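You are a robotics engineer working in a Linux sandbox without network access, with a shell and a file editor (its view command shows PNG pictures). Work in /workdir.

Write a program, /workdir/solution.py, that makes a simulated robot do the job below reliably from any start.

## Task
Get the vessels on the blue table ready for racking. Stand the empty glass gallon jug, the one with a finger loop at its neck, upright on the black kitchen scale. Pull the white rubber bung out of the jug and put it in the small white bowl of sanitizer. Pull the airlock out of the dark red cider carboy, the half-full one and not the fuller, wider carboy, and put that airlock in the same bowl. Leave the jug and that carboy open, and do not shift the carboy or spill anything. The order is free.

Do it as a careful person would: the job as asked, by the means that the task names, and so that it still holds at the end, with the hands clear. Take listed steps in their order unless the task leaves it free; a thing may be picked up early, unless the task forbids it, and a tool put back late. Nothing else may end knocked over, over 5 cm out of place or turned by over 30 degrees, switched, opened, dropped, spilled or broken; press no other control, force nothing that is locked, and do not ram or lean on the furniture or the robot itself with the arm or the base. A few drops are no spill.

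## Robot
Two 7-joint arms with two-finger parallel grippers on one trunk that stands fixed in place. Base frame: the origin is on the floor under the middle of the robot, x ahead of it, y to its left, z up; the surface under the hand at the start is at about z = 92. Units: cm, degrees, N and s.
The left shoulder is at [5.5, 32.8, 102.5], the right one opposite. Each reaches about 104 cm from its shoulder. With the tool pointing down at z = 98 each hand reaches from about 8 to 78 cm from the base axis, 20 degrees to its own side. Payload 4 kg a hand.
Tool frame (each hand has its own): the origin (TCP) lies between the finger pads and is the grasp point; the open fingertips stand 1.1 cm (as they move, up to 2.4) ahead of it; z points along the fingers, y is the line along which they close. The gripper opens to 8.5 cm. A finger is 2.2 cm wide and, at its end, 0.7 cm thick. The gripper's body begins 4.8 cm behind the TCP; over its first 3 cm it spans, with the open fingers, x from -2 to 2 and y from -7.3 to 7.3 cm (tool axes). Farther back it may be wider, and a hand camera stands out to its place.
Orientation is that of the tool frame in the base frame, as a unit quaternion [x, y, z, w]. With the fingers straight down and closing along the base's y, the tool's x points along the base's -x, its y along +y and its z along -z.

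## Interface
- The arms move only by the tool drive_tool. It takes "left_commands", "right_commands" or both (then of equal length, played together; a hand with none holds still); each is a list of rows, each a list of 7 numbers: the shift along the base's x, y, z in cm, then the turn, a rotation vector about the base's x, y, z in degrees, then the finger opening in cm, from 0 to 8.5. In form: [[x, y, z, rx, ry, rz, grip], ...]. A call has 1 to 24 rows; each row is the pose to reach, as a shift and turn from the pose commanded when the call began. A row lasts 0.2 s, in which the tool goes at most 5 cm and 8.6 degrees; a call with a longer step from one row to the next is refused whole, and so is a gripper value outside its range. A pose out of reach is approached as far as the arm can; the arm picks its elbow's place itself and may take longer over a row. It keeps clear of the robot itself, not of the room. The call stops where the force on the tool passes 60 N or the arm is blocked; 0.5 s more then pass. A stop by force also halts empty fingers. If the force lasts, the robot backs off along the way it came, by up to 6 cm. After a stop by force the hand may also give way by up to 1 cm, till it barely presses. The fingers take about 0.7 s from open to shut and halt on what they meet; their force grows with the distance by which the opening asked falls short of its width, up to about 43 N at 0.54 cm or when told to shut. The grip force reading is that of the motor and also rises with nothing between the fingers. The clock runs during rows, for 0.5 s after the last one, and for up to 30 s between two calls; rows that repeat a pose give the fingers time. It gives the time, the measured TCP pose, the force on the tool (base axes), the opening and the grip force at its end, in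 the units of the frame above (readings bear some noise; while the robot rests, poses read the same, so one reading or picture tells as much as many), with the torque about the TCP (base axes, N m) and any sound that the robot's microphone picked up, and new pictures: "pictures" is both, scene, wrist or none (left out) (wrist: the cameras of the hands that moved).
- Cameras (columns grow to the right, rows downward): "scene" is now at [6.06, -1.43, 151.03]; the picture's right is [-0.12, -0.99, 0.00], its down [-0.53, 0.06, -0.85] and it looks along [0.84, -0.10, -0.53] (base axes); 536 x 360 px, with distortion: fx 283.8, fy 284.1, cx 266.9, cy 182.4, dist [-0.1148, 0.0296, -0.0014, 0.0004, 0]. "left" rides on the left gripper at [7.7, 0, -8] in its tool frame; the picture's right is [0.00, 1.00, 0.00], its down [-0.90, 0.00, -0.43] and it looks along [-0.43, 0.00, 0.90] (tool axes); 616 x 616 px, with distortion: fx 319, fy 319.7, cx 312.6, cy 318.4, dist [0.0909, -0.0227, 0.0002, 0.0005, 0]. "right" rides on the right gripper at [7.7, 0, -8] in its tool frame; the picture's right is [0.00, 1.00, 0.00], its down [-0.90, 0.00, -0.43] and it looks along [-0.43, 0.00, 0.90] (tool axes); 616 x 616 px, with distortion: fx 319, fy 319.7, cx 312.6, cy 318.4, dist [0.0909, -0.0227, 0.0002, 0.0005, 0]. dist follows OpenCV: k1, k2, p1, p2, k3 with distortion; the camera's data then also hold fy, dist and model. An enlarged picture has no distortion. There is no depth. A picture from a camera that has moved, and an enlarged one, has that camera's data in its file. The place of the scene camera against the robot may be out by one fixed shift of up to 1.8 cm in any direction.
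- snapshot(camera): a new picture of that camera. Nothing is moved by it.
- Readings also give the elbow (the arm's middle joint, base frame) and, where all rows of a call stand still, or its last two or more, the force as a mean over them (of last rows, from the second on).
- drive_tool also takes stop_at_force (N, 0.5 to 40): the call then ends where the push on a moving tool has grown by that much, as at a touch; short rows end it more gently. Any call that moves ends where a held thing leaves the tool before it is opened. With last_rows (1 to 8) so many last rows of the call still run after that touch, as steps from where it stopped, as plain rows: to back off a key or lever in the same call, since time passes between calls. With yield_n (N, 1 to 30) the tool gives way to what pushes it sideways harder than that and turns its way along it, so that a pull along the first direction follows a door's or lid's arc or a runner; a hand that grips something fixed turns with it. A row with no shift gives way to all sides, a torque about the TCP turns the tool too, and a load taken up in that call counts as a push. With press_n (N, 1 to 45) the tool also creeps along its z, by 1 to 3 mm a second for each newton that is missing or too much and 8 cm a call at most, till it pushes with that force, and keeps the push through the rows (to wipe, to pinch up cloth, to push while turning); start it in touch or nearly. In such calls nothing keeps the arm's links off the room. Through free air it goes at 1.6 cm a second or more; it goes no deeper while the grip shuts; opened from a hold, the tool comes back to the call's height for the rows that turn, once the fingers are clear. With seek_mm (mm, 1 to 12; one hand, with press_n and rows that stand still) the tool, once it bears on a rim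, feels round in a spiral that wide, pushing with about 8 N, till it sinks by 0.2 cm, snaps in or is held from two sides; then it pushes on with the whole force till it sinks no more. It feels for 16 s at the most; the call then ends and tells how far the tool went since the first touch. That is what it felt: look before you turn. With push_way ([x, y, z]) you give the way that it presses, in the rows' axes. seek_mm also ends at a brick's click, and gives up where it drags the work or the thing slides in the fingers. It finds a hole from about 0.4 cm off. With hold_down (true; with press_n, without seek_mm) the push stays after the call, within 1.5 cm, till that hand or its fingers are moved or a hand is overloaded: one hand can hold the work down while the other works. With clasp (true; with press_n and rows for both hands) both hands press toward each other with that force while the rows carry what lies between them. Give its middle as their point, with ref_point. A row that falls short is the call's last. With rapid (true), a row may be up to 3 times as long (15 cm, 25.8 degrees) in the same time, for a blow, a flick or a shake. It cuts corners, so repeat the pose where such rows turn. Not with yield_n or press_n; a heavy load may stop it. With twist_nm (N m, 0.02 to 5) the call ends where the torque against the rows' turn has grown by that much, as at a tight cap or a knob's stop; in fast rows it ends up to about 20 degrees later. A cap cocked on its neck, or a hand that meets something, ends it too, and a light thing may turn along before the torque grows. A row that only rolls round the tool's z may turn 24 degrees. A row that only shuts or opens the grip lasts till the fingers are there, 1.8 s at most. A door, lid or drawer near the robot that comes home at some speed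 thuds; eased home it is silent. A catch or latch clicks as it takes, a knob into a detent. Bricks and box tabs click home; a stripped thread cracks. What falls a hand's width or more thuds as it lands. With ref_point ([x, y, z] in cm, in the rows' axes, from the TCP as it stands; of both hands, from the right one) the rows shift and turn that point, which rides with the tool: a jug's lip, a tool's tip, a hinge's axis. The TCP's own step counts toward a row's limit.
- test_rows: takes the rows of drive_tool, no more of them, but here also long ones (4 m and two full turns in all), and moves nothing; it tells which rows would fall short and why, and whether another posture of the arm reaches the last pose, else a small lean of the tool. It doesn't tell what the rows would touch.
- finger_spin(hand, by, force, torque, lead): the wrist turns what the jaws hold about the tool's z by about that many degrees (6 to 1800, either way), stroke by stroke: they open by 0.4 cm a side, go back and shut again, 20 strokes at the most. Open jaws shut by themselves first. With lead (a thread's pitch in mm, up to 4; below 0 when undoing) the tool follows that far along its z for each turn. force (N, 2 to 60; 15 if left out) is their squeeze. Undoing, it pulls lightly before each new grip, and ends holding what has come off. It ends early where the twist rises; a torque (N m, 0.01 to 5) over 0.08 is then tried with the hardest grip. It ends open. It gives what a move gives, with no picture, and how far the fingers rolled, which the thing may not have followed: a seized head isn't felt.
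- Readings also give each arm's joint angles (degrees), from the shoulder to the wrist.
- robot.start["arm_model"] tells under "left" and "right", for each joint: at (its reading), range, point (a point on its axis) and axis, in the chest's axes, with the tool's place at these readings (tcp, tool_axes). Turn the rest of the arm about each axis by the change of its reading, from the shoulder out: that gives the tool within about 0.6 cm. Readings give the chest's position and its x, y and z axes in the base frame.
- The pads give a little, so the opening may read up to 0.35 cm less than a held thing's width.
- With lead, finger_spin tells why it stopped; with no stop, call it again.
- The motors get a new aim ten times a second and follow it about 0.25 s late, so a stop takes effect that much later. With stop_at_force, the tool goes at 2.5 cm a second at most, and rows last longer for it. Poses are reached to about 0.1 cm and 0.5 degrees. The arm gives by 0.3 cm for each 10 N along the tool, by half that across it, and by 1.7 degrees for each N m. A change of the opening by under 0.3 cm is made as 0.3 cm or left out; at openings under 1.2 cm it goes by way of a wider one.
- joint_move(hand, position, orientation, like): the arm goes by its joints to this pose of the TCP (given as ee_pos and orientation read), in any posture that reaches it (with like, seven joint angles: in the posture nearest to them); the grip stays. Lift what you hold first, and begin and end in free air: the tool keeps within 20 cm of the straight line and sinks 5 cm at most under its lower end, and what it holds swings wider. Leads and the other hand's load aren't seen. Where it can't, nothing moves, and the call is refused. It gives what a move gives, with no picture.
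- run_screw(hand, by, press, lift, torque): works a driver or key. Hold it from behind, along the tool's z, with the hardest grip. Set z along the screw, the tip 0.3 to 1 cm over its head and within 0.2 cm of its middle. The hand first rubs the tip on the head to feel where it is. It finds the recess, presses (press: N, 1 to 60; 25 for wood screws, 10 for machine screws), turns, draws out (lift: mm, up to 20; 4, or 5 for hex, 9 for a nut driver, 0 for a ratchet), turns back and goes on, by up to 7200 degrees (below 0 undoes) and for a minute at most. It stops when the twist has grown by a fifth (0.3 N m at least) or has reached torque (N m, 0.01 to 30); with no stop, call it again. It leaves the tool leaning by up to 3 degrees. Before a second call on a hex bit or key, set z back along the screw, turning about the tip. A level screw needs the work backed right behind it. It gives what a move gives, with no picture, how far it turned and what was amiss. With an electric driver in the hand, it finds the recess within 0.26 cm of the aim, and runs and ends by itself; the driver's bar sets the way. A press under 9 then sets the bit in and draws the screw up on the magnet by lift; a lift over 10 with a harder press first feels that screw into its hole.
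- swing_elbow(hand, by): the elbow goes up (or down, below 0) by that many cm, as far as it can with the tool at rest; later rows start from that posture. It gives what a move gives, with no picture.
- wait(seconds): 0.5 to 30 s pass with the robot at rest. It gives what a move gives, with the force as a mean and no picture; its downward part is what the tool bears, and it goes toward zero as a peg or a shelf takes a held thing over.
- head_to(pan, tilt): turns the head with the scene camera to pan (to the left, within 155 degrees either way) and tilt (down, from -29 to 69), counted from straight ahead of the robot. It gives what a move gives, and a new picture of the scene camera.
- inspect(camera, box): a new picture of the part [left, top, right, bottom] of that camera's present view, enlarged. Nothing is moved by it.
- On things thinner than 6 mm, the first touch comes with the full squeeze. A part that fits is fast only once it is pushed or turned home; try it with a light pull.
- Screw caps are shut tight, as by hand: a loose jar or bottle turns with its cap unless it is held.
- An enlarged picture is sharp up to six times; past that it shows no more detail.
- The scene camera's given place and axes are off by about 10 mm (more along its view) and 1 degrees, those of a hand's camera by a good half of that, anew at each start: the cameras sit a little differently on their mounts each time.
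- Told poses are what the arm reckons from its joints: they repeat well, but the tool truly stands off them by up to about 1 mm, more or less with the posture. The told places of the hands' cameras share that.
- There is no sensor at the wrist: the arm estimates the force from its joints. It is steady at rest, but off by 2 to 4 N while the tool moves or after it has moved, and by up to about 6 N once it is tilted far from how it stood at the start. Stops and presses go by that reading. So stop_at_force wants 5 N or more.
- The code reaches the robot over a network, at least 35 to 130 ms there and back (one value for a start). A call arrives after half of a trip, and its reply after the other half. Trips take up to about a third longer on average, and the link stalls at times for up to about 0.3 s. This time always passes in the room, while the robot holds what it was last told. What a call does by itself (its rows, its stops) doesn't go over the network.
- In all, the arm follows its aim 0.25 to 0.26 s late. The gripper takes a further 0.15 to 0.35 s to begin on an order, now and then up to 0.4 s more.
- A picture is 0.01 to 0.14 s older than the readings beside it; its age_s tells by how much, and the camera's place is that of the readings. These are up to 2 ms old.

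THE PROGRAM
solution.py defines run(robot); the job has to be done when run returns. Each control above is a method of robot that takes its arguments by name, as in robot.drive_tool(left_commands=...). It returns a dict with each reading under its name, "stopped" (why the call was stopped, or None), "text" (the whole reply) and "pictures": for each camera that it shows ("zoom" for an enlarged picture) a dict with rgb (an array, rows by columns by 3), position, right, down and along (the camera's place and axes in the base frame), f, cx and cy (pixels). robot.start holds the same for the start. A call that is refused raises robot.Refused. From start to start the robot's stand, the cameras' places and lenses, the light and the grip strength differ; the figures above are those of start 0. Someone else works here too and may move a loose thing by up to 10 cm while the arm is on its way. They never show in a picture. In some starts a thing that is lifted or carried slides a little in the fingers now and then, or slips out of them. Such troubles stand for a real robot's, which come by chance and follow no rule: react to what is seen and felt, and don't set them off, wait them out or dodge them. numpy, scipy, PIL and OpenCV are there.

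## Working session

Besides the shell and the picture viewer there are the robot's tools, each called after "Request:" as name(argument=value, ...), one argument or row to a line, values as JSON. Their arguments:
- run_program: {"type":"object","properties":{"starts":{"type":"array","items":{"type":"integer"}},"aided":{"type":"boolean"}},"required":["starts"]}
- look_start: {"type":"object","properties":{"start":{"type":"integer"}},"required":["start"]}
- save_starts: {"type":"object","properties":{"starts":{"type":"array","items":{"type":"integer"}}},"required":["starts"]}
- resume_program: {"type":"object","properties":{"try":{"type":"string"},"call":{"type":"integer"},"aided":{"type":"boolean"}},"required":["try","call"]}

Start 0 reads:
time_s: 0.0
left_ee_pos: [37.34, 33.61, 112.9]
left_orientation: [-0.001, 1.0, 0.003, -0.001]
left_force: [0.0, 0.0, 0.0]
left_moment: [0.0, 0.0, 0.0]
left_width: 8.51
left_gripper_force: 0.1
left_joint angles: [-106.8, -15.0, -83.4, 89.8, -14.5, 91.9, -157.0]
left_elbow: [8.29, 21.72, 143.0]
right_ee_pos: [37.32, -33.49, 112.97]
right_orientation: [0.0, 1.0, 0.003, 0.001]
right_force: [0.0, 0.0, 0.0]
right_moment: [0.0, 0.0, 0.0]
right_width: 8.51
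right_gripper_force: 0.0
right_joint angles: [-109.6, -21.9, -76.2, 89.9, -21.6, 95.3, -147.6]
right_elbow: [10.51, -17.39, 141.3]
chest position: [0.0, 0.01, 102.5]
chest axes: [[1.0, 0.0, 0.0], [0.0, 1.0, 0.0], [0.0, 0.0, 1.0]]
head pan, tilt: [-7.0, 32.2]
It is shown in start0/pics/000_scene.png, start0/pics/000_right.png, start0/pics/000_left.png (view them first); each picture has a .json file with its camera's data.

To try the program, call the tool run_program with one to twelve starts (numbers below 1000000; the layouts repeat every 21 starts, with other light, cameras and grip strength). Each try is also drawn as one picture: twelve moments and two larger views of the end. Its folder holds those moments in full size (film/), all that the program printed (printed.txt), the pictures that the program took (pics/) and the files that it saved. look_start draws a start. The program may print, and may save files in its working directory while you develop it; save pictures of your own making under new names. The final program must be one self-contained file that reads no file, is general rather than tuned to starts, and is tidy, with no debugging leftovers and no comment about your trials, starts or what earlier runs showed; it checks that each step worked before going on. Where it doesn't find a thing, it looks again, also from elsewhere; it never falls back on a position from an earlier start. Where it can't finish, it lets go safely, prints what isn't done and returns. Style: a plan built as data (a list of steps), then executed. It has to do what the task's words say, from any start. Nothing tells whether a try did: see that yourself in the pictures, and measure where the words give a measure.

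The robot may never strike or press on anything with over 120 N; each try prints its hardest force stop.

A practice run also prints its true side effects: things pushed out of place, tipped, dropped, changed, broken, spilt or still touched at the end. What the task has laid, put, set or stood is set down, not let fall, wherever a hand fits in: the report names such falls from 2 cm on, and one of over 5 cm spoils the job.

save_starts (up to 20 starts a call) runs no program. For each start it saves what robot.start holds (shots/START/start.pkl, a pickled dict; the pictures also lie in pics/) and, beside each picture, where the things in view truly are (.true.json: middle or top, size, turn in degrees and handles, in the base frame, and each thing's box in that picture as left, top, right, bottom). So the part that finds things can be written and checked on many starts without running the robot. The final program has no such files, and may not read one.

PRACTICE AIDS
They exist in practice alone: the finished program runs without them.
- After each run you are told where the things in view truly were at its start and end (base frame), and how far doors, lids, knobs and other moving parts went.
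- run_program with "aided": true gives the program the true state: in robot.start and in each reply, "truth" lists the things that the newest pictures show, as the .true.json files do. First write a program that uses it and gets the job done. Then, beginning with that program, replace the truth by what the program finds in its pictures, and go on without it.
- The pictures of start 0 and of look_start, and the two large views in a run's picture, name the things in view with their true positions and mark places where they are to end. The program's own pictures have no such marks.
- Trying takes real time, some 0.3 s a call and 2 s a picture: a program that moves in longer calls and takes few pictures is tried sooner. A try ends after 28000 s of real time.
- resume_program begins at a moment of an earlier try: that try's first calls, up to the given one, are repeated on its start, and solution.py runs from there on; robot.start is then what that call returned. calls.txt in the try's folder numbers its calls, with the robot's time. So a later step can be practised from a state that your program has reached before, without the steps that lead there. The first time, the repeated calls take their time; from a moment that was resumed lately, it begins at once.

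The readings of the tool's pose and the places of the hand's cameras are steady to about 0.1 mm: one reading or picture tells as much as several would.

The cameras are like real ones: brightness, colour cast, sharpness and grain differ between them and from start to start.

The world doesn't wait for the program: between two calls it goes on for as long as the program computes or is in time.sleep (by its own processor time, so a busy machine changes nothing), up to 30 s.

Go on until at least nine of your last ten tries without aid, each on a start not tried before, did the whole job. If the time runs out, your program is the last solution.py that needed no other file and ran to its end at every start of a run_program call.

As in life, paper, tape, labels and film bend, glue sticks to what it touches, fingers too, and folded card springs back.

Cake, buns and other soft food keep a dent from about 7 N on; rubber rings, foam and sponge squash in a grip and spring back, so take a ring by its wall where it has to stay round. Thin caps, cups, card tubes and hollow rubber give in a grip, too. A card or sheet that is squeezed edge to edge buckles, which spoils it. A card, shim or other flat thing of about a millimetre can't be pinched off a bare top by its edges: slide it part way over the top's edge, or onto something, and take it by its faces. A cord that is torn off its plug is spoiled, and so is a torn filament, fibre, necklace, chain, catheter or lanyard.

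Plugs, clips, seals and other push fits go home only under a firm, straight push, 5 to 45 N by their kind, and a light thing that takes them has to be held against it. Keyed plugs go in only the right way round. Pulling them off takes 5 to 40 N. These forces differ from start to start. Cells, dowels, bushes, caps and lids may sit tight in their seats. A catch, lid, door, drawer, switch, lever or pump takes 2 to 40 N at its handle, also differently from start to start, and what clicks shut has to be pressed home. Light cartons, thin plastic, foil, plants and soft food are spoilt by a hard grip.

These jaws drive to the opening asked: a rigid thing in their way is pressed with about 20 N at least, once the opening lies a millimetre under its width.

```bash
cd /workdir; ls -laR . | head -50; cat start0/pics/*.json; nproc; free -g; python3 -V
```

```text
.:
total 16
drwxr-xr-x  4 agent agent 4096 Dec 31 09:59 .
drwxr-xr-x 22 root  root  4096 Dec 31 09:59 ..
drwxr-xr-x  2 agent agent 4096 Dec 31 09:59 pics
drwxr-xr-x  3 agent agent 4096 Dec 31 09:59 start0

./pics:
total 8
drwxr-xr-x 2 agent agent 4096 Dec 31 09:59 .
drwxr-xr-x 4 agent agent 4096 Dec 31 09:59 ..

./start0:
total 12
drwxr-xr-x 3 agent agent 4096 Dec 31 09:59 .
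drwxr-xr-x 4 agent agent 4096 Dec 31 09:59 ..
drwxr-xr-x 2 agent agent 4096 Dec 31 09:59 pics

./start0/pics:
total 1224
drwxr-xr-x 2 agent agent   4096 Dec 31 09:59 .
drwxr-xr-x 3 agent agent   4096 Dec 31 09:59 ..
-rw-r--r-- 1 agent agent    271 Jan  1  1970 000_left.json
-rw-r--r-- 1 agent agent 477479 Jan  1  1970 000_left.png
-rw-r--r-- 1 agent agent    273 Jan  1  1970 000_right.json
-rw-r--r-- 1 agent agent 503681 Jan  1  1970 000_right.png
-rw-r--r-- 1 agent agent    272 Jan  1  1970 000_scene.json
-rw-r--r-- 1 agent agent 248878 Jan  1  1970 000_scene.png
{"position": [29.54, 33.49, 120.81], "right": [-0.0035, 1.0, 0.0055], "down": [0.9044, 0.0008, 0.4267], "along": [0.4267, 0.0065, -0.9044], "f": 319.0, "cx": 312.6, "cy": 318.4, "fy": 319.7, "dist": [0.0909, -0.0227, 0.0002, 0.0005, 0], "model": "radial", "age_s": 0.036}{"position": [29.65, -33.55, 120.99], "right": [-0.0013, 1.0, 0.0058], "down": [0.9022, -0.0014, 0.4314], "along": [0.4314, 0.0057, -0.9022], "f": 319.0, "cx": 312.6, "cy": 318.4, "fy": 319.7, "dist": [0.0909, -0.0227, 0.0002, 0.0005, 0], "model": "radial", "age_s": 0.024}{"position": [6.06, -1.43, 151.03], "right": [-0.1217, -0.9926, 0.0], "down": [-0.5292, 0.0649, -0.846], "along": [0.8397, -0.103, -0.5332], "f": 283.8, "cx": 266.9, "cy": 182.4, "fy": 284.1, "dist": [-0.1148, 0.0296, -0.0014, 0.0004, 0], "model": "radial", "age_s": 0.03}2
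               total        used        free      shared  buff/cache   available
Mem:               3           0           3           0           0           3
Swap:              0           0           0
Python 3.13.15
```

View /workdir/start0/pics/000_scene.png

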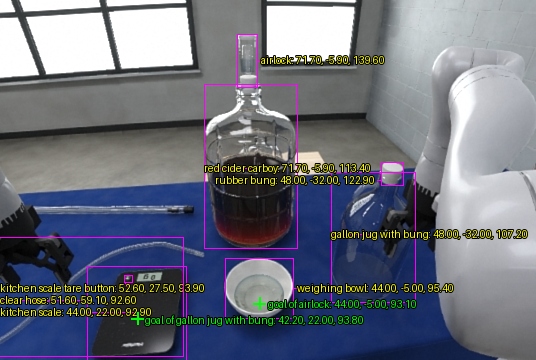

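View /workdir/start0/pics/000_right.png

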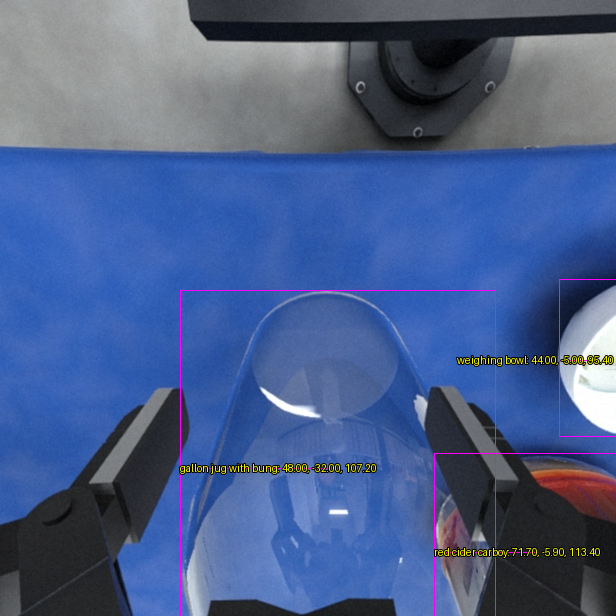

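View /workdir/start0/pics/000_left.png

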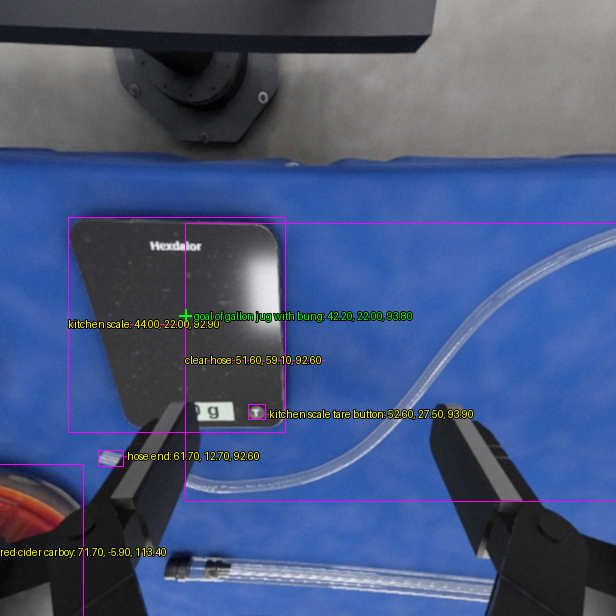

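Request:
save_starts(
  starts=[0,1,2,3,4,5,6,7,8,9,10,11,12,13,14,15,16,17,18,19],
)

```text
shots/0: start.pkl, pics/000_scene.true.json, pics/000_right.true.json, pics/000_left.true.json
shots/1: start.pkl, pics/000_scene.true.json, pics/000_right.true.json, pics/000_left.true.json
shots/2: start.pkl, pics/000_scene.true.json, pics/000_right.true.json, pics/000_left.true.json
shots/3: start.pkl, pics/000_scene.true.json, pics/000_right.true.json, pics/000_left.true.json
shots/4: start.pkl, pics/000_scene.true.json, pics/000_right.true.json, pics/000_left.true.json
shots/5: start.pkl, pics/000_scene.true.json, pics/000_right.true.json, pics/000_left.true.json
shots/6: start.pkl, pics/000_scene.true.json, pics/000_right.true.json, pics/000_left.true.json
shots/7: start.pkl, pics/000_scene.true.json, pics/000_right.true.json, pics/000_left.true.json
shots/8: start.pkl, pics/000_scene.true.json, pics/000_right.true.json, pics/000_left.true.json
shots/9: start.pkl, pics/000_scene.true.json, pics/000_right.true.json, pics/000_left.true.json
shots/10: start.pkl, pics/000_scene.true.json, pics/000_right.true.json, pics/000_left.true.json
shots/11: start.pkl, pics/000_scene.true.json, pics/000_right.true.json, pics/000_left.true.json
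shots/12: start.pkl, pics/000_scene.true.json, pics/000_right.true.json, pics/000_left.true.json
shots/13: start.pkl, pics/000_scene.true.json, pics/000_right.true.json, pics/000_left.true.json
shots/14: start.pkl, pics/000_scene.true.json, pics/000_right.true.json, pics/000_left.true.json
shots/15: start.pkl, pics/000_scene.true.json, pics/000_right.true.json, pics/000_left.true.json
shots/16: start.pkl, pics/000_scene.true.json, pics/000_right.true.json, pics/000_left.true.json
shots/17: start.pkl, pics/000_scene.true.json, pics/000_right.true.json, pics/000_left.true.json
shots/18: start.pkl, pics/000_scene.true.json, pics/000_right.true.json, pics/000_left.true.json
shots/19: start.pkl, pics/000_scene.true.json, pics/000_right.true.json, pics/000_left.true.json
```

Request:
look_start(
  start=1,
)

```text
time_s: 0.0
left_ee_pos: [37.31, 33.56, 112.92]
left_orientation: [-0.001, 1.0, 0.0, 0.0]
left_force: [0.0, 0.0, 0.0]
left_moment: [0.0, 0.0, 0.0]
left_width: 8.52
left_gripper_force: 0.2
left_joint angles: [-106.6, -14.7, -83.4, 89.8, -14.6, 91.9, -157.1]
left_elbow: [8.21, 21.9, 143.0]
right_ee_pos: [37.38, -33.55, 112.91]
right_orientation: [0.0, 1.0, 0.0, 0.001]
right_force: [0.0, 0.0, 0.0]
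right_moment: [0.0, 0.0, 0.0]
right_width: 8.52
right_gripper_force: 0.0
right_joint angles: [-109.7, -22.0, -76.3, 89.9, -21.5, 95.2, -147.6]
right_elbow: [10.59, -17.31, 141.31]
chest position: [0.0, -0.01, 102.48]
chest axes: [[1.0, 0.0, 0.0], [0.0, 1.0, 0.0], [0.0, 0.0, 1.0]]
head pan, tilt: [-7.9, 30.5]
pictures: runs/002_start1/pics/000_scene.png, runs/002_start1/pics/000_right.png, runs/002_start1/pics/000_left.png
```

```bash
cd /workdir; ls . shots/0 shots/0/pics; cat shots/0/pics/000_scene.true.json; echo; python3 -c "
import pickle
d=pickle.load(open('shots/0/start.pkl','rb'))
for k,v in d.items():
    if k!='pictures': print(k, repr(v))
for k,v in d['pictures'].items(): print(k,{a:(b if a!='rgb' else b.shape) for a,b in v.items()})
"; pip list 2>/dev/null
```

```text
.:
pics
runs
shots
start0

shots/0:
pics
start.pkl

shots/0/pics:
000_left.json
000_left.png
000_left.true.json
000_right.json
000_right.png
000_right.true.json
000_scene.json
000_scene.png
000_scene.true.json
{"time_s": 0.0, "things": [{"name": "gallon jug with bung", "centre": [48.0, -32.0, 107.2], "size": [16.0, 15.6, 30.5], "yaw": 90.0, "tilt": 0, "foot_top_z": [92.0, 122.5], "box": [331, 172, 415, 302]}, {"name": "kitchen scale pan", "top": [42.2, 22.0, 93.8], "size": [14.6, 14.0], "yaw": 90.0}, {"name": "red cider carboy", "centre": [71.7, -5.9, 113.4], "size": [23.7, 23.7, 42.8], "yaw": 94.0, "tilt": 0, "foot_top_z": [92.0, 134.8], "box": [204, 84, 297, 248]}, {"name": "airlock", "centre": [71.7, -5.9, 139.6], "size": [4.0, 3.9, 12.2], "yaw": 94.0, "tilt": 0, "foot_top_z": [133.5, 145.7], "box": [237, 34, 257, 87]}, {"name": "weighing bowl", "centre": [44.0, -5.0, 95.4], "size": [15.0, 14.8, 6.8], "yaw": 90.0, "tilt": 0, "foot_top_z": [92.0, 98.8], "box": [225, 258, 293, 318]}, {"name":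 "rubber bung", "centre": [48.0, -32.0, 122.9], "size": [4.0, 3.9, 3.4], "yaw": 90.0, "tilt": 0, "foot_top_z": [121.2, 124.5], "box": [381, 162, 403, 185]}, {"name": "kitchen scale", "centre": [44.0, 22.0, 92.9], "size": [17.0, 22.0, 1.8], "yaw": 90.0, "tilt": 0, "foot_top_z": [92.0, 93.8], "box": [87, 266, 186, 362]}, {"name": "kitchen scale tare button", "centre": [52.6, 27.5, 93.9], "handles": [[52.6, 27.5, 94.1]], "moves": "slides", "axis": [0.0, 0.0, -1.0], "now": -0.0, "shut_open": [0.0, 0.2], "box": [124, 275, 132, 282]}, {"name": "clear hose", "centre": [51.6, 59.1, 92.6], "corners": [[36.0, 55.3, 92.6], [63.4, 16.3, 92.6], [77.5, 80.4, 92.9], [41.2, 81.7, 92.6]], "top_z": 92.9, "box": [-8, 237, 183, 356]}, {"name": "hose end", "centre": [61.7, 12.7, 92.6], "size": [1.2, 1.2, 8.3], "yaw": 155.0, "tilt": 90, "foot_top_z": [91.8, 93.4]}]}
stopped None
text 'time_s: 0.0\nleft_ee_pos: [37.34, 33.61, 112.9]\nleft_orientation: [-0.001, 1.0, 0.003, -0.001]\nleft_force: [0.0, 0.0, 0.0]\nleft_moment: [0.0, 0.0, 0.0]\nleft_width: 8.51\nleft_gripper_force: 0.1\nleft_joint angles: [-106.8, -15.0, -83.4, 89.8, -14.5, 91.9, -157.0]\nleft_elbow: [8.29, 21.72, 143.0]\nright_ee_pos: [37.32, -33.49, 112.97]\nright_orientation: [0.0, 1.0, 0.003, 0.001]\nright_force: [0.0, 0.0, 0.0]\nright_moment: [0.0, 0.0, 0.0]\nright_width: 8.51\nright_gripper_force: 0.0\nright_joint angles: [-109.6, -21.9, -76.2, 89.9, -21.6, 95.3, -147.6]\nright_elbow: [10.51, -17.39, 141.3]\nchest position: [0.0, 0.01, 102.5]\nchest axes: [[1.0, 0.0, 0.0], [0.0, 1.0, 0.0], [0.0, 0.0, 1.0]]\nhead pan, tilt: [-7.0, 32.2]'
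time_s 0.0
left_ee_pos [37.34, 33.61, 112.9]
left_orientation [-0.001, 1.0, 0.003, -0.001]
left_force [0.0, 0.0, 0.0]
left_moment [0.0, 0.0, 0.0]
left_width 8.51
left_gripper_force 0.1
left_joint angles [-106.8, -15.0, -83.4, 89.8, -14.5, 91.9, -157.0]
left_elbow [8.29, 21.72, 143.0]
right_ee_pos [37.32, -33.49, 112.97]
right_orientation [0.0, 1.0, 0.003, 0.001]
right_force [0.0, 0.0, 0.0]
right_moment [0.0, 0.0, 0.0]
right_width 8.51
right_gripper_force 0.0
right_joint angles [-109.6, -21.9, -76.2, 89.9, -21.6, 95.3, -147.6]
right_elbow [10.51, -17.39, 141.3]
chest position [0.0, 0.01, 102.5]
chest axes [[1.0, 0.0, 0.0], [0.0, 1.0, 0.0], [0.0, 0.0, 1.0]]
head pan, tilt [-7.0, 32.2]
arm_model {'left': {'at': [-106.81, -14.95, -83.44, 89.78, -14.52, 91.92, -157.0], 'range': [[-175.0, 175.0], [-126.0, 126.0], [-175.0, 175.0], [2.0, 145.0], [-175.0, 175.0], [-117.0, 117.0], [-175.0, 175.0]], 'point': [[6.0, 33.0, -12.84], [5.49, 32.84, 0.0], [6.45, 27.46, 20.33], [8.26, 21.7, 40.49], [27.67, 29.31, 41.02], [37.42, 33.45, 41.37], [37.38, 33.52, 24.62]], 'axis': [[0.0, 0.0, -1.0], [-0.9573, -0.2892, 0.0], [0.0746, -0.247, 0.9661], [-0.387, 0.8858, 0.2563], [0.9193, 0.3921, 0.0332], [-0.3924, 0.9198, 0.0059], [-0.0025, 0.0053, -1.0]], 'slides': [False, False, False, False, False, False, False], 'tcp': [37.34, 33.6, 10.42], 'tool_axes': [[-1.0, -0.0019, 0.0025], [-0.0018, 1.0, 0.0053], [-0.0025, 0.0053, -1.0]]}, 'right': {'at': [-109.63, -21.86, -76.16, 89.9, -21.62, 95.26, -147.57], 'range': [[-175.0, 175.0], [-126.0, 126.0], [-175.0, 175.0], [2.0, 145.0], [-175.0, 175.0], [-117.0, 117.0], [-175.0, 175.0]], 'point': [[6.0, -33.0, -12.84], [5.49, -32.82, 0.0], [7.52, -25.23, 19.53], [10.49, -17.36, 38.82], [28.34, -28.02, 40.48], [37.25, -33.67, 41.44], [37.3, -33.56, 24.7]], 'axis':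 [[0.0, 0.0, 1.0], [0.9419, -0.3359, 0.0], [-0.1251, -0.3506, -0.9281], [0.5281, 0.7684, -0.3615], [-0.8401, 0.5347, -0.0907], [0.5365, 0.8439, 0.006], [-0.0023, -0.0056, 1.0]], 'slides': [False, False, False, False, False, False, False], 'tcp': [37.33, -33.48, 10.49], 'tool_axes': [[-1.0, 0.0003, -0.0023], [0.0003, 1.0, 0.0056], [0.0023, 0.0056, -1.0]]}}
scene {'position': array([  6.06,  -1.43, 151.03]), 'right': array([-0.1217, -0.9926,  0.    ]), 'down': array([-0.5292,  0.0649, -0.846 ]), 'along': array([ 0.8397, -0.103 , -0.5332]), 'f': 283.8, 'cx': 266.9, 'cy': 182.4, 'fy': 284.1, 'dist': array([-0.1148,  0.0296, -0.0014,  0.0004,  0.    ]), 'model': 'radial', 'age_s': 0.03, 'rgb': (360, 536, 3)}
right {'position': array([ 29.65, -33.55, 120.99]), 'right': array([-0.0013,  1.    ,  0.0058]), 'down': array([ 0.9022, -0.0014,  0.4314]), 'along': array([ 0.4314,  0.0057, -0.9022]), 'f': 319.0, 'cx': 312.6, 'cy': 318.4, 'fy': 319.7, 'dist': array([ 0.0909, -0.0227,  0.0002,  0.0005,  0.    ]), 'model': 'radial', 'age_s': 0.024, 'rgb': (616, 616, 3)}
left {'position': array([ 29.54,  33.49, 120.81]), 'right': array([-0.0035,  1.    ,  0.0055]), 'down': array([9.044e-01, 8.000e-04, 4.267e-01]), 'along': array([ 0.4267,  0.0065, -0.9044]), 'f': 319.0, 'cx': 312.6, 'cy': 318.4, 'fy': 319.7, 'dist': array([ 0.0909, -0.0227,  0.0002,  0.0005,  0.    ]), 'model': 'radial', 'age_s': 0.036, 'rgb': (616, 616, 3)}
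```

View /workdir/runs/002_start1/pics/000_scene.png

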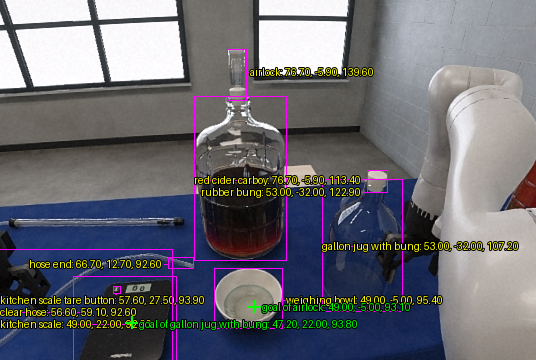

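```bash
cd /workdir; cat > tab.py <<'E'
import json,glob,sys,pickle
from PIL import Image
ss=sorted(int(s.split('/')[1]) for s in glob.glob('shots/*'))
for s in ss:
    T={}
    for c in ('scene','left','right'):
        for t in json.load(open(f'shots/{s}/pics/000_{c}.true.json'))['things']: T[t['name']]=t
    d=pickle.load(open(f'shots/{s}/start.pkl','rb'))
    print(s,d['left_ee_pos'],d['right_ee_pos'],d['head pan, tilt'],d['chest position'])
    for n,t in T.items():
        if 'hose' in n or 'tare' in n: continue
        print('    ',n,t.get('centre',t.get('top')),t.get('size'),t.get('yaw'),t.get('foot_top_z'))
W=Image.new('RGB',(536*4,360*5))
for i,s in enumerate(ss[:20]):
    W.paste(Image.fromarray(pickle.load(open(f'shots/{s}/start.pkl','rb'))['pictures']['scene']['rgb']),(536*(i%4),360*(i//4)))
W.save('pics/all.png')
E
python3 tab.py; python3 -c "import cv2,scipy,numpy;print(cv2.__version__,scipy.__version__,numpy.__version__)"; python3 -c "import matplotlib"
```

```text
0 [37.34, 33.61, 112.9] [37.32, -33.49, 112.97] [-7.0, 32.2] [0.0, 0.01, 102.5]
     gallon jug with bung [48.0, -32.0, 107.2] [16.0, 15.6, 30.5] 90.0 [92.0, 122.5]
     kitchen scale pan [42.2, 22.0, 93.8] [14.6, 14.0] 90.0 None
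     red cider carboy [71.7, -5.9, 113.4] [23.7, 23.7, 42.8] 94.0 [92.0, 134.8]
     airlock [71.7, -5.9, 139.6] [4.0, 3.9, 12.2] 94.0 [133.5, 145.7]
     weighing bowl [44.0, -5.0, 95.4] [15.0, 14.8, 6.8] 90.0 [92.0, 98.8]
     rubber bung [48.0, -32.0, 122.9] [4.0, 3.9, 3.4] 90.0 [121.2, 124.5]
     kitchen scale [44.0, 22.0, 92.9] [17.0, 22.0, 1.8] 90.0 [92.0, 93.8]
1 [37.31, 33.56, 112.92] [37.38, -33.55, 112.91] [-7.9, 30.5] [0.0, -0.01, 102.48]
     gallon jug with bung [53.0, -32.0, 107.2] [16.0, 15.6, 30.5] 90.0 [92.0, 122.5]
     kitchen scale pan [47.2, 22.0, 93.8] [14.6, 14.0] 90.0 None
     red cider carboy [76.7, -5.9, 113.4] [23.7, 23.7, 42.8] 94.0 [92.0, 134.8]
     airlock [76.7, -5.9, 139.6] [4.0, 3.9, 12.2] 94.0 [133.5, 145.7]
     weighing bowl [49.0, -5.0, 95.4] [15.0, 14.8, 6.8] 90.0 [92.0, 98.8]
     rubber bung [53.0, -32.0, 122.9] [4.0, 3.9, 3.4] 90.0 [121.2, 124.5]
     kitchen scale [49.0, 22.0, 92.9] [17.0, 22.0, 1.8] 90.0 [92.0, 93.8]
2 [37.31, 33.51, 112.93] [37.37, -33.46, 112.94] [3.3, 30.0] [-0.0, -0.02, 102.47]
     gallon jug with bung [53.0, -27.0, 107.2] [16.0, 15.6, 30.5] 90.0 [92.0, 122.5]
     kitchen scale pan [47.2, 27.0, 93.8] [14.6, 14.0] 90.0 None
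     red cider carboy [76.7, -0.9, 113.4] [23.7, 23.7, 42.8] 94.0 [92.0, 134.8]
     airlock [76.7, -0.9, 139.6] [4.0, 3.9, 12.2] 94.0 [133.5, 145.7]
     weighing bowl [49.0, 0.0, 95.4] [15.0, 14.8, 6.8] 90.0 [92.0, 98.8]
     rubber bung [53.0, -27.0, 122.9] [4.0, 3.9, 3.4] 90.0 [121.2, 124.5]
     kitchen scale [49.0, 27.0, 92.9] [17.0, 22.0, 1.8] 90.0 [92.0, 93.8]
3 [37.35, 33.54, 112.96] [37.37, -33.52, 112.93] [-1.4, 32.6] [0.0, -0.0, 102.48]
     gallon jug with bung [48.0, -32.0, 107.2] [16.0, 15.6, 30.5] 90.0 [92.0, 122.5]
     kitchen scale pan [42.2, 22.0, 93.8] [14.6, 14.0] 90.0 None
     red cider carboy [71.7, -5.9, 113.4] [23.7, 23.7, 42.8] 94.0 [92.0, 134.8]
     airlock [71.7, -5.9, 139.6] [4.0, 3.9, 12.2] 94.0 [133.5, 145.7]
     weighing bowl [44.0, -5.0, 95.4] [15.0, 14.8, 6.8] 90.0 [92.0, 98.8]
     rubber bung [48.0, -32.0, 122.9] [4.0, 3.9, 3.4] 90.0 [121.2, 124.5]
     kitchen scale [44.0, 22.0, 92.9] [17.0, 22.0, 1.8] 90.0 [92.0, 93.8]
4 [37.38, 33.59, 112.96] [37.37, -33.53, 112.91] [-12.8, 30.5] [-0.01, -0.01, 102.49]
     gallon jug with bung [53.0, -32.0, 107.2] [16.0, 15.6, 30.5] 90.0 [92.0, 122.5]
     kitchen scale pan [47.2, 22.0, 93.8] [14.6, 14.0] 90.0 None
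     red cider carboy [76.7, -5.9, 113.4] [23.7, 23.7, 42.8] 94.0 [92.0, 134.8]
     airlock [76.7, -5.9, 139.6] [4.0, 3.9, 12.2] 94.0 [133.5, 145.7]
     weighing bowl [49.0, -5.0, 95.4] [15.0, 14.8, 6.8] 90.0 [92.0, 98.8]
     rubber bung [53.0, -32.0, 122.9] [4.0, 3.9, 3.4] 90.0 [121.2, 124.5]
     kitchen scale [49.0, 22.0, 92.9] [17.0, 22.0, 1.8] 90.0 [92.0, 93.8]
5 [37.35, 33.56, 112.94] [37.38, -33.49, 112.94] [-4.6, 30.3] [0.0, 0.01, 102.49]
     gallon jug with bung [53.0, -27.0, 107.2] [16.0, 15.6, 30.5] 90.0 [92.0, 122.5]
     kitchen scale pan [47.2, 27.0, 93.8] [14.6, 14.0] 90.0 None
     red cider carboy [76.7, -0.9, 113.4] [23.7, 23.7, 42.8] 94.0 [92.0, 134.8]
     airlock [76.7, -0.9, 139.6] [4.0, 3.9, 12.2] 94.0 [133.5, 145.7]
     weighing bowl [49.0, 0.0, 95.4] [15.0, 14.8, 6.8] 90.0 [92.0, 98.8]
     rubber bung [53.0, -27.0, 122.9] [4.0, 3.9, 3.4] 90.0 [121.2, 124.5]
     kitchen scale [49.0, 27.0, 92.9] [17.0, 22.0, 1.8] 90.0 [92.0, 93.8]
6 [37.34, 33.53, 112.92] [37.46, -33.52, 112.96] [-11.9, 32.4] [0.01, -0.02, 102.47]
     gallon jug with bung [48.0, -32.0, 107.2] [16.0, 15.6, 30.5] 90.0 [92.0, 122.5]
     kitchen scale pan [42.2, 22.0, 93.8] [14.6, 14.0] 90.0 None
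     red cider carboy [71.7, -5.9, 113.4] [23.7, 23.7, 42.8] 94.0 [92.0, 134.8]
     airlock [71.7, -5.9, 139.6] [4.0, 3.9, 12.2] 94.0 [133.5, 145.7]
     weighing bowl [44.0, -5.0, 95.4] [15.0, 14.8, 6.8] 90.0 [92.0, 98.8]
     rubber bung [48.0, -32.0, 122.9] [4.0, 3.9, 3.4] 90.0 [121.2, 124.5]
     kitchen scale [44.0, 22.0, 92.9] [17.0, 22.0, 1.8] 90.0 [92.0, 93.8]
7 [37.32, 33.53, 112.93] [37.39, -33.53, 112.93] [-10.8, 29.7] [-0.01, -0.0, 102.47]
     gallon jug with bung [53.0, -32.0, 107.2] [16.0, 15.6, 30.5] 90.0 [92.0, 122.5]
     kitchen scale pan [47.2, 22.0, 93.8] [14.6, 14.0] 90.0 None
     red cider carboy [76.7, -5.9, 113.4] [23.7, 23.7, 42.8] 94.0 [92.0, 134.8]
     airlock [76.7, -5.9, 139.6] [4.0, 3.9, 12.2] 94.0 [133.5, 145.7]
     weighing bowl [49.0, -5.0, 95.4] [15.0, 14.8, 6.8] 90.0 [92.0, 98.8]
     rubber bung [53.0, -32.0, 122.9] [4.0, 3.9, 3.4] 90.0 [121.2, 124.5]
     kitchen scale [49.0, 22.0, 92.9] [17.0, 22.0, 1.8] 90.0 [92.0, 93.8]
8 [37.29, 33.53, 112.91] [37.39, -33.52, 112.99] [0.1, 29.9] [-0.01, -0.02, 102.47]
     gallon jug with bung [53.0, -27.0, 107.2] [16.0, 15.6, 30.5] 90.0 [92.0, 122.5]
     kitchen scale pan [47.2, 27.0, 93.8] [14.6, 14.0] 90.0 None
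     red cider carboy [76.7, -0.9, 113.4] [23.7, 23.7, 42.8] 94.0 [92.0, 134.8]
     airlock [76.7, -0.9, 139.6] [4.0, 3.9, 12.2] 94.0 [133.5, 145.7]
     weighing bowl [49.0, 0.0, 95.4] [15.0, 14.8, 6.8] 90.0 [92.0, 98.8]
     rubber bung [53.0, -27.0, 122.9] [4.0, 3.9, 3.4] 90.0 [121.2, 124.5]
     kitchen scale [49.0, 27.0, 92.9] [17.0, 22.0, 1.8] 90.0 [92.0, 93.8]
9 [37.34, 33.53, 112.99] [37.41, -33.58, 112.96] [-13.1, 33.2] [0.01, 0.02, 102.48]
     gallon jug with bung [48.0, -32.0, 107.2] [16.0, 15.6, 30.5] 90.0 [92.0, 122.5]
     kitchen scale pan [42.2, 22.0, 93.8] [14.6, 14.0] 90.0 None
     red cider carboy [71.7, -5.9, 113.4] [23.7, 23.7, 42.8] 94.0 [92.0, 134.8]
     airlock [71.7, -5.9, 139.6] [4.0, 3.9, 12.2] 94.0 [133.5, 145.7]
     weighing bowl [44.0, -5.0, 95.4] [15.0, 14.8, 6.8] 90.0 [92.0, 98.8]
     rubber bung [48.0, -32.0, 122.9] [4.0, 3.9, 3.4] 90.0 [121.2, 124.5]
     kitchen scale [44.0, 22.0, 92.9] [17.0, 22.0, 1.8] 90.0 [92.0, 93.8]
10 [37.32, 33.62, 112.95] [37.39, -33.51, 112.93] [-2.8, 29.5] [0.02, -0.03, 102.49]
     gallon jug with bung [53.0, -32.0, 107.2] [16.0, 15.6, 30.5] 90.0 [92.0, 122.5]
     kitchen scale pan [47.2, 22.0, 93.8] [14.6, 14.0] 90.0 None
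     red cider carboy [76.7, -5.9, 113.4] [23.7, 23.7, 42.8] 94.0 [92.0, 134.8]
     airlock [76.7, -5.9, 139.6] [4.0, 3.9, 12.2] 94.0 [133.5, 145.7]
     weighing bowl [49.0, -5.0, 95.4] [15.0, 14.8, 6.8] 90.0 [92.0, 98.8]
     rubber bung [53.0, -32.0, 122.9] [4.0, 3.9, 3.4] 90.0 [121.2, 124.5]
     kitchen scale [49.0, 22.0, 92.9] [17.0, 22.0, 1.8] 90.0 [92.0, 93.8]
11 [37.31, 33.55, 112.92] [37.38, -33.53, 112.93] [1.6, 31.3] [-0.01, -0.0, 102.49]
     gallon jug with bung [53.0, -27.0, 107.2] [16.0, 15.6, 30.5] 90.0 [92.0, 122.5]
     kitchen scale pan [47.2, 27.0, 93.8] [14.6, 14.0] 90.0 None
     red cider carboy [76.7, -0.9, 113.4] [23.7, 23.7, 42.8] 94.0 [92.0, 134.8]
     airlock [76.7, -0.9, 139.6] [4.0, 3.9, 12.2] 94.0 [133.5, 145.7]
     weighing bowl [49.0, 0.0, 95.4] [15.0, 14.8, 6.8] 90.0 [92.0, 98.8]
     rubber bung [53.0, -27.0, 122.9] [4.0, 3.9, 3.4] 90.0 [121.2, 124.5]
     kitchen scale [49.0, 27.0, 92.9] [17.0, 22.0, 1.8] 90.0 [92.0, 93.8]
12 [37.35, 33.54, 112.91] [37.33, -33.5, 112.94] [-9.4, 28.7] [0.01, -0.0, 102.49]
     gallon jug with bung [53.0, -32.0, 107.2] [16.0, 15.6, 30.5] 90.0 [92.0, 122.5]
     kitchen scale pan [47.2, 22.0, 93.8] [14.6, 14.0] 90.0 None
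     red cider carboy [76.7, -5.9, 113.4] [23.7, 23.7, 42.8] 94.0 [92.0, 134.8]
     airlock [76.7, -5.9, 139.6] [4.0, 3.9, 12.2] 94.0 [133.5, 145.7]
     weighing bowl [49.0, -5.0, 95.4] [15.0, 14.8, 6.8] 90.0 [92.0, 98.8]
     rubber bung [53.0, -32.0, 122.9] [4.0, 3.9, 3.4] 90.0 [121.2, 124.5]
     kitchen scale [49.0, 22.0, 92.9] [17.0, 22.0, 1.8] 90.0 [92.0, 93.8]
13 [37.37, 33.54, 112.95] [37.32, -33.48, 112.89] [-0.4, 31.4] [-0.01, -0.01, 102.5]
     gallon jug with bung [53.0, -27.0, 107.2] [16.0, 15.6, 30.5] 90.0 [92.0, 122.5]
     kitchen scale pan [47.2, 27.0, 93.8] [14.6, 14.0] 90.0 None
     red cider carboy [76.7, -0.9, 113.4] [23.7, 23.7, 42.8] 94.0 [92.0, 134.8]
     airlock [76.7, -0.9, 139.6] [4.0, 3.9, 12.2] 94.0 [133.5, 145.7]
     weighing bowl [49.0, 0.0, 95.4] [15.0, 14.8, 6.8] 90.0 [92.0, 98.8]
     rubber bung [53.0, -27.0, 122.9] [4.0, 3.9, 3.4] 90.0 [121.2, 124.5]
     kitchen scale [49.0, 27.0, 92.9] [17.0, 22.0, 1.8] 90.0 [92.0, 93.8]
14 [37.34, 33.55, 112.93] [37.37, -33.56, 112.98] [-8.7, 31.4] [-0.01, -0.01, 102.48]
     gallon jug with bung [53.0, -27.0, 107.2] [16.0, 15.6, 30.5] 90.0 [92.0, 122.5]
     kitchen scale pan [47.2, 27.0, 93.8] [14.6, 14.0] 90.0 None
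     red cider carboy [76.7, -0.9, 113.4] [23.7, 23.7, 42.8] 94.0 [92.0, 134.8]
     airlock [76.7, -0.9, 139.6] [4.0, 3.9, 12.2] 94.0 [133.5, 145.7]
     weighing bowl [49.0, 0.0, 95.4] [15.0, 14.8, 6.8] 90.0 [92.0, 98.8]
     rubber bung [53.0, -27.0, 122.9] [4.0, 3.9, 3.4] 90.0 [121.2, 124.5]
     kitchen scale [49.0, 27.0, 92.9] [17.0, 22.0, 1.8] 90.0 [92.0, 93.8]
15 [37.36, 33.54, 112.95] [37.39, -33.51, 112.95] [-7.6, 32.7] [-0.0, 0.01, 102.49]
     gallon jug with bung [53.0, -27.0, 107.2] [16.0, 15.6, 30.5] 90.0 [92.0, 122.5]
     kitchen scale pan [47.2, 27.0, 93.8] [14.6, 14.0] 90.0 None
     red cider carboy [76.7, -0.9, 113.4] [23.7, 23.7, 42.8] 94.0 [92.0, 134.8]
     airlock [76.7, -0.9, 139.6] [4.0, 3.9, 12.2] 94.0 [133.5, 145.7]
     weighing bowl [49.0, 0.0, 95.4] [15.0, 14.8, 6.8] 90.0 [92.0, 98.8]
     rubber bung [53.0, -27.0, 122.9] [4.0, 3.9, 3.4] 90.0 [121.2, 124.5]
     kitchen scale [49.0, 27.0, 92.9] [17.0, 22.0, 1.8] 90.0 [92.0, 93.8]
16 [37.32, 33.54, 112.93] [37.37, -33.45, 112.9] [-2.3, 28.0] [0.0, -0.02, 102.48]
     gallon jug with bung [53.0, -27.0, 107.2] [16.0, 15.6, 30.5] 90.0 [92.0, 122.5]
     kitchen scale pan [47.2, 27.0, 93.8] [14.6, 14.0] 90.0 None
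     red cider carboy [76.7, -0.9, 113.4] [23.7, 23.7, 42.8] 94.0 [92.0, 134.8]
     airlock [76.7, -0.9, 139.6] [4.0, 3.9, 12.2] 94.0 [133.5, 145.7]
     weighing bowl [49.0, 0.0, 95.4] [15.0, 14.8, 6.8] 90.0 [92.0, 98.8]
     rubber bung [53.0, -27.0, 122.9] [4.0, 3.9, 3.4] 90.0 [121.2, 124.5]
     kitchen scale [49.0, 27.0, 92.9] [17.0, 22.0, 1.8] 90.0 [92.0, 93.8]
17 [37.36, 33.55, 112.96] [37.38, -33.57, 112.94] [-0.5, 30.9] [0.01, 0.01, 102.47]
     gallon jug with bung [53.0, -27.0, 107.2] [16.0, 15.6, 30.5] 90.0 [92.0, 122.5]
     kitchen scale pan [47.2, 27.0, 93.8] [14.6, 14.0] 90.0 None
     red cider carboy [76.7, -0.9, 113.4] [23.7, 23.7, 42.8] 94.0 [92.0, 134.8]
     airlock [76.7, -0.9, 139.6] [4.0, 3.9, 12.2] 94.0 [133.5, 145.7]
     weighing bowl [49.0, 0.0, 95.4] [15.0, 14.8, 6.8] 90.0 [92.0, 98.8]
     rubber bung [53.0, -27.0, 122.9] [4.0, 3.9, 3.4] 90.0 [121.2, 124.5]
     kitchen scale [49.0, 27.0, 92.9] [17.0, 22.0, 1.8] 90.0 [92.0, 93.8]
18 [37.35, 33.55, 112.94] [37.38, -33.5, 112.94] [-2.8, 30.5] [0.03, -0.01, 102.51]
     gallon jug with bung [53.0, -27.0, 107.2] [16.0, 15.6, 30.5] 90.0 [92.0, 122.5]
     kitchen scale pan [47.2, 27.0, 93.8] [14.6, 14.0] 90.0 None
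     red cider carboy [76.7, -0.9, 113.4] [23.7, 23.7, 42.8] 94.0 [92.0, 134.8]
     airlock [76.7, -0.9, 139.6] [4.0, 3.9, 12.2] 94.0 [133.5, 145.7]
     weighing bowl [49.0, 0.0, 95.4] [15.0, 14.8, 6.8] 90.0 [92.0, 98.8]
     rubber bung [53.0, -27.0, 122.9] [4.0, 3.9, 3.4] 90.0 [121.2, 124.5]
     kitchen scale [49.0, 27.0, 92.9] [17.0, 22.0, 1.8] 90.0 [92.0, 93.8]
19 [37.36, 33.56, 112.95] [37.39, -33.51, 112.93] [0.2, 31.0] [0.0, -0.02, 102.5]
     gallon jug with bung [53.0, -27.0, 107.2] [16.0, 15.6, 30.5] 90.0 [92.0, 122.5]
     kitchen scale pan [47.2, 27.0, 93.8] [14.6, 14.0] 90.0 None
     red cider carboy [76.7, -0.9, 113.4] [23.7, 23.7, 42.8] 94.0 [92.0, 134.8]
     airlock [76.7, -0.9, 139.6] [4.0, 3.9, 12.2] 94.0 [133.5, 145.7]
     weighing bowl [49.0, 0.0, 95.4] [15.0, 14.8, 6.8] 90.0 [92.0, 98.8]
     rubber bung [53.0, -27.0, 122.9] [4.0, 3.9, 3.4] 90.0 [121.2, 124.5]
     kitchen scale [49.0, 27.0, 92.9] [17.0, 22.0, 1.8] 90.0 [92.0, 93.8]
4.12.0 1.16.1 2.3.5Traceback (most recent call last):
  File "<string>", line 1, in <module>
    import matplotlib
ModuleNotFoundError: No module named 'matplotlib'
```

View /workdir/pics/all.png

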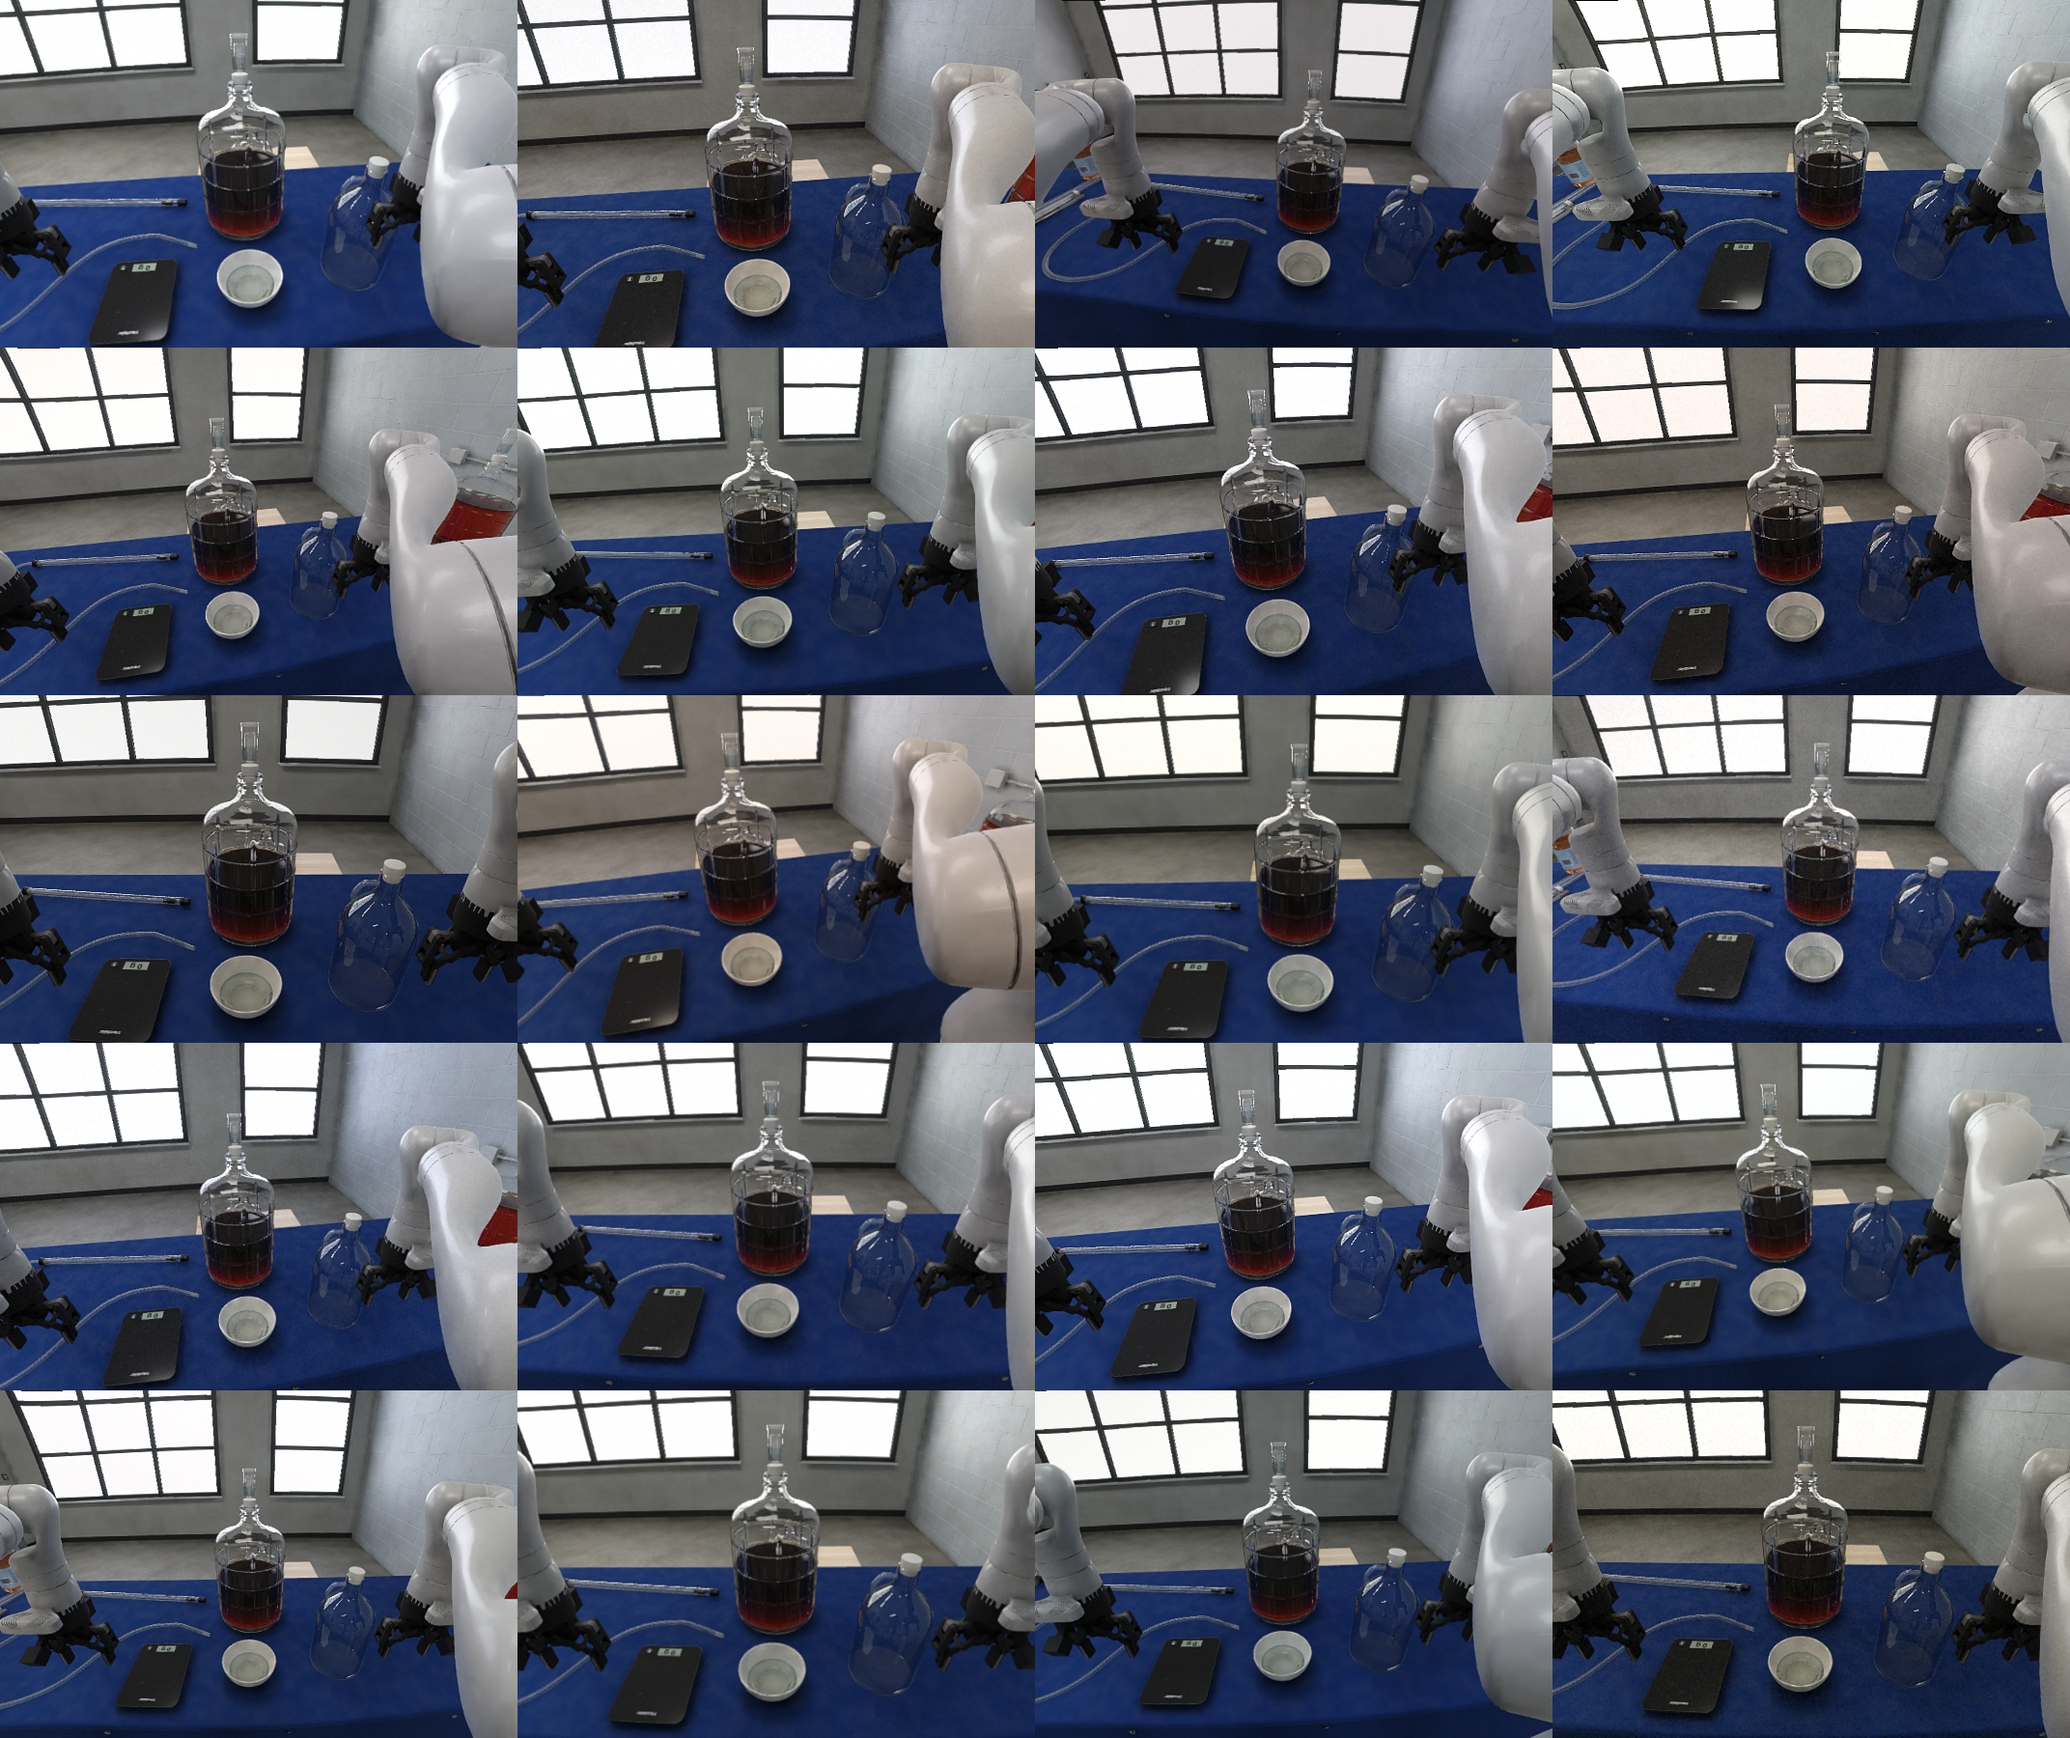

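```bash
cd /workdir; cat > solution.py <<'E'
import numpy as np, json
def run(robot):
    T={t['name']:t for t in robot.start['truth']} if isinstance(robot.start['truth'],list) else robot.start['truth']
    print(robot.start['truth'])
    for n in ['airlock','rubber bung','weighing bowl','gallon jug with bung','kitchen scale']:
        l,t,r,b=T[n]['box']; cx,cy=(l+r)/2,(t+b)/2; h=max(32,(b-t)*0.6,(r-l)*0.6)
        o=robot.inspect(camera='scene',box=[max(0,cx-h),max(0,cy-h),min(536,cx+h),min(360,cy+h)])
        print(o['text']); print({k:(v if k!='rgb' else v.shape) for k,v in o['pictures']['zoom'].items()})
    for pan,tilt in [(-50,25),(50,25),(0,55)]:
        o=robot.head_to(pan=pan,tilt=tilt)
        print(o['text']); print(o['truth']); print(o.keys())
E
```

```text
(no output)
```

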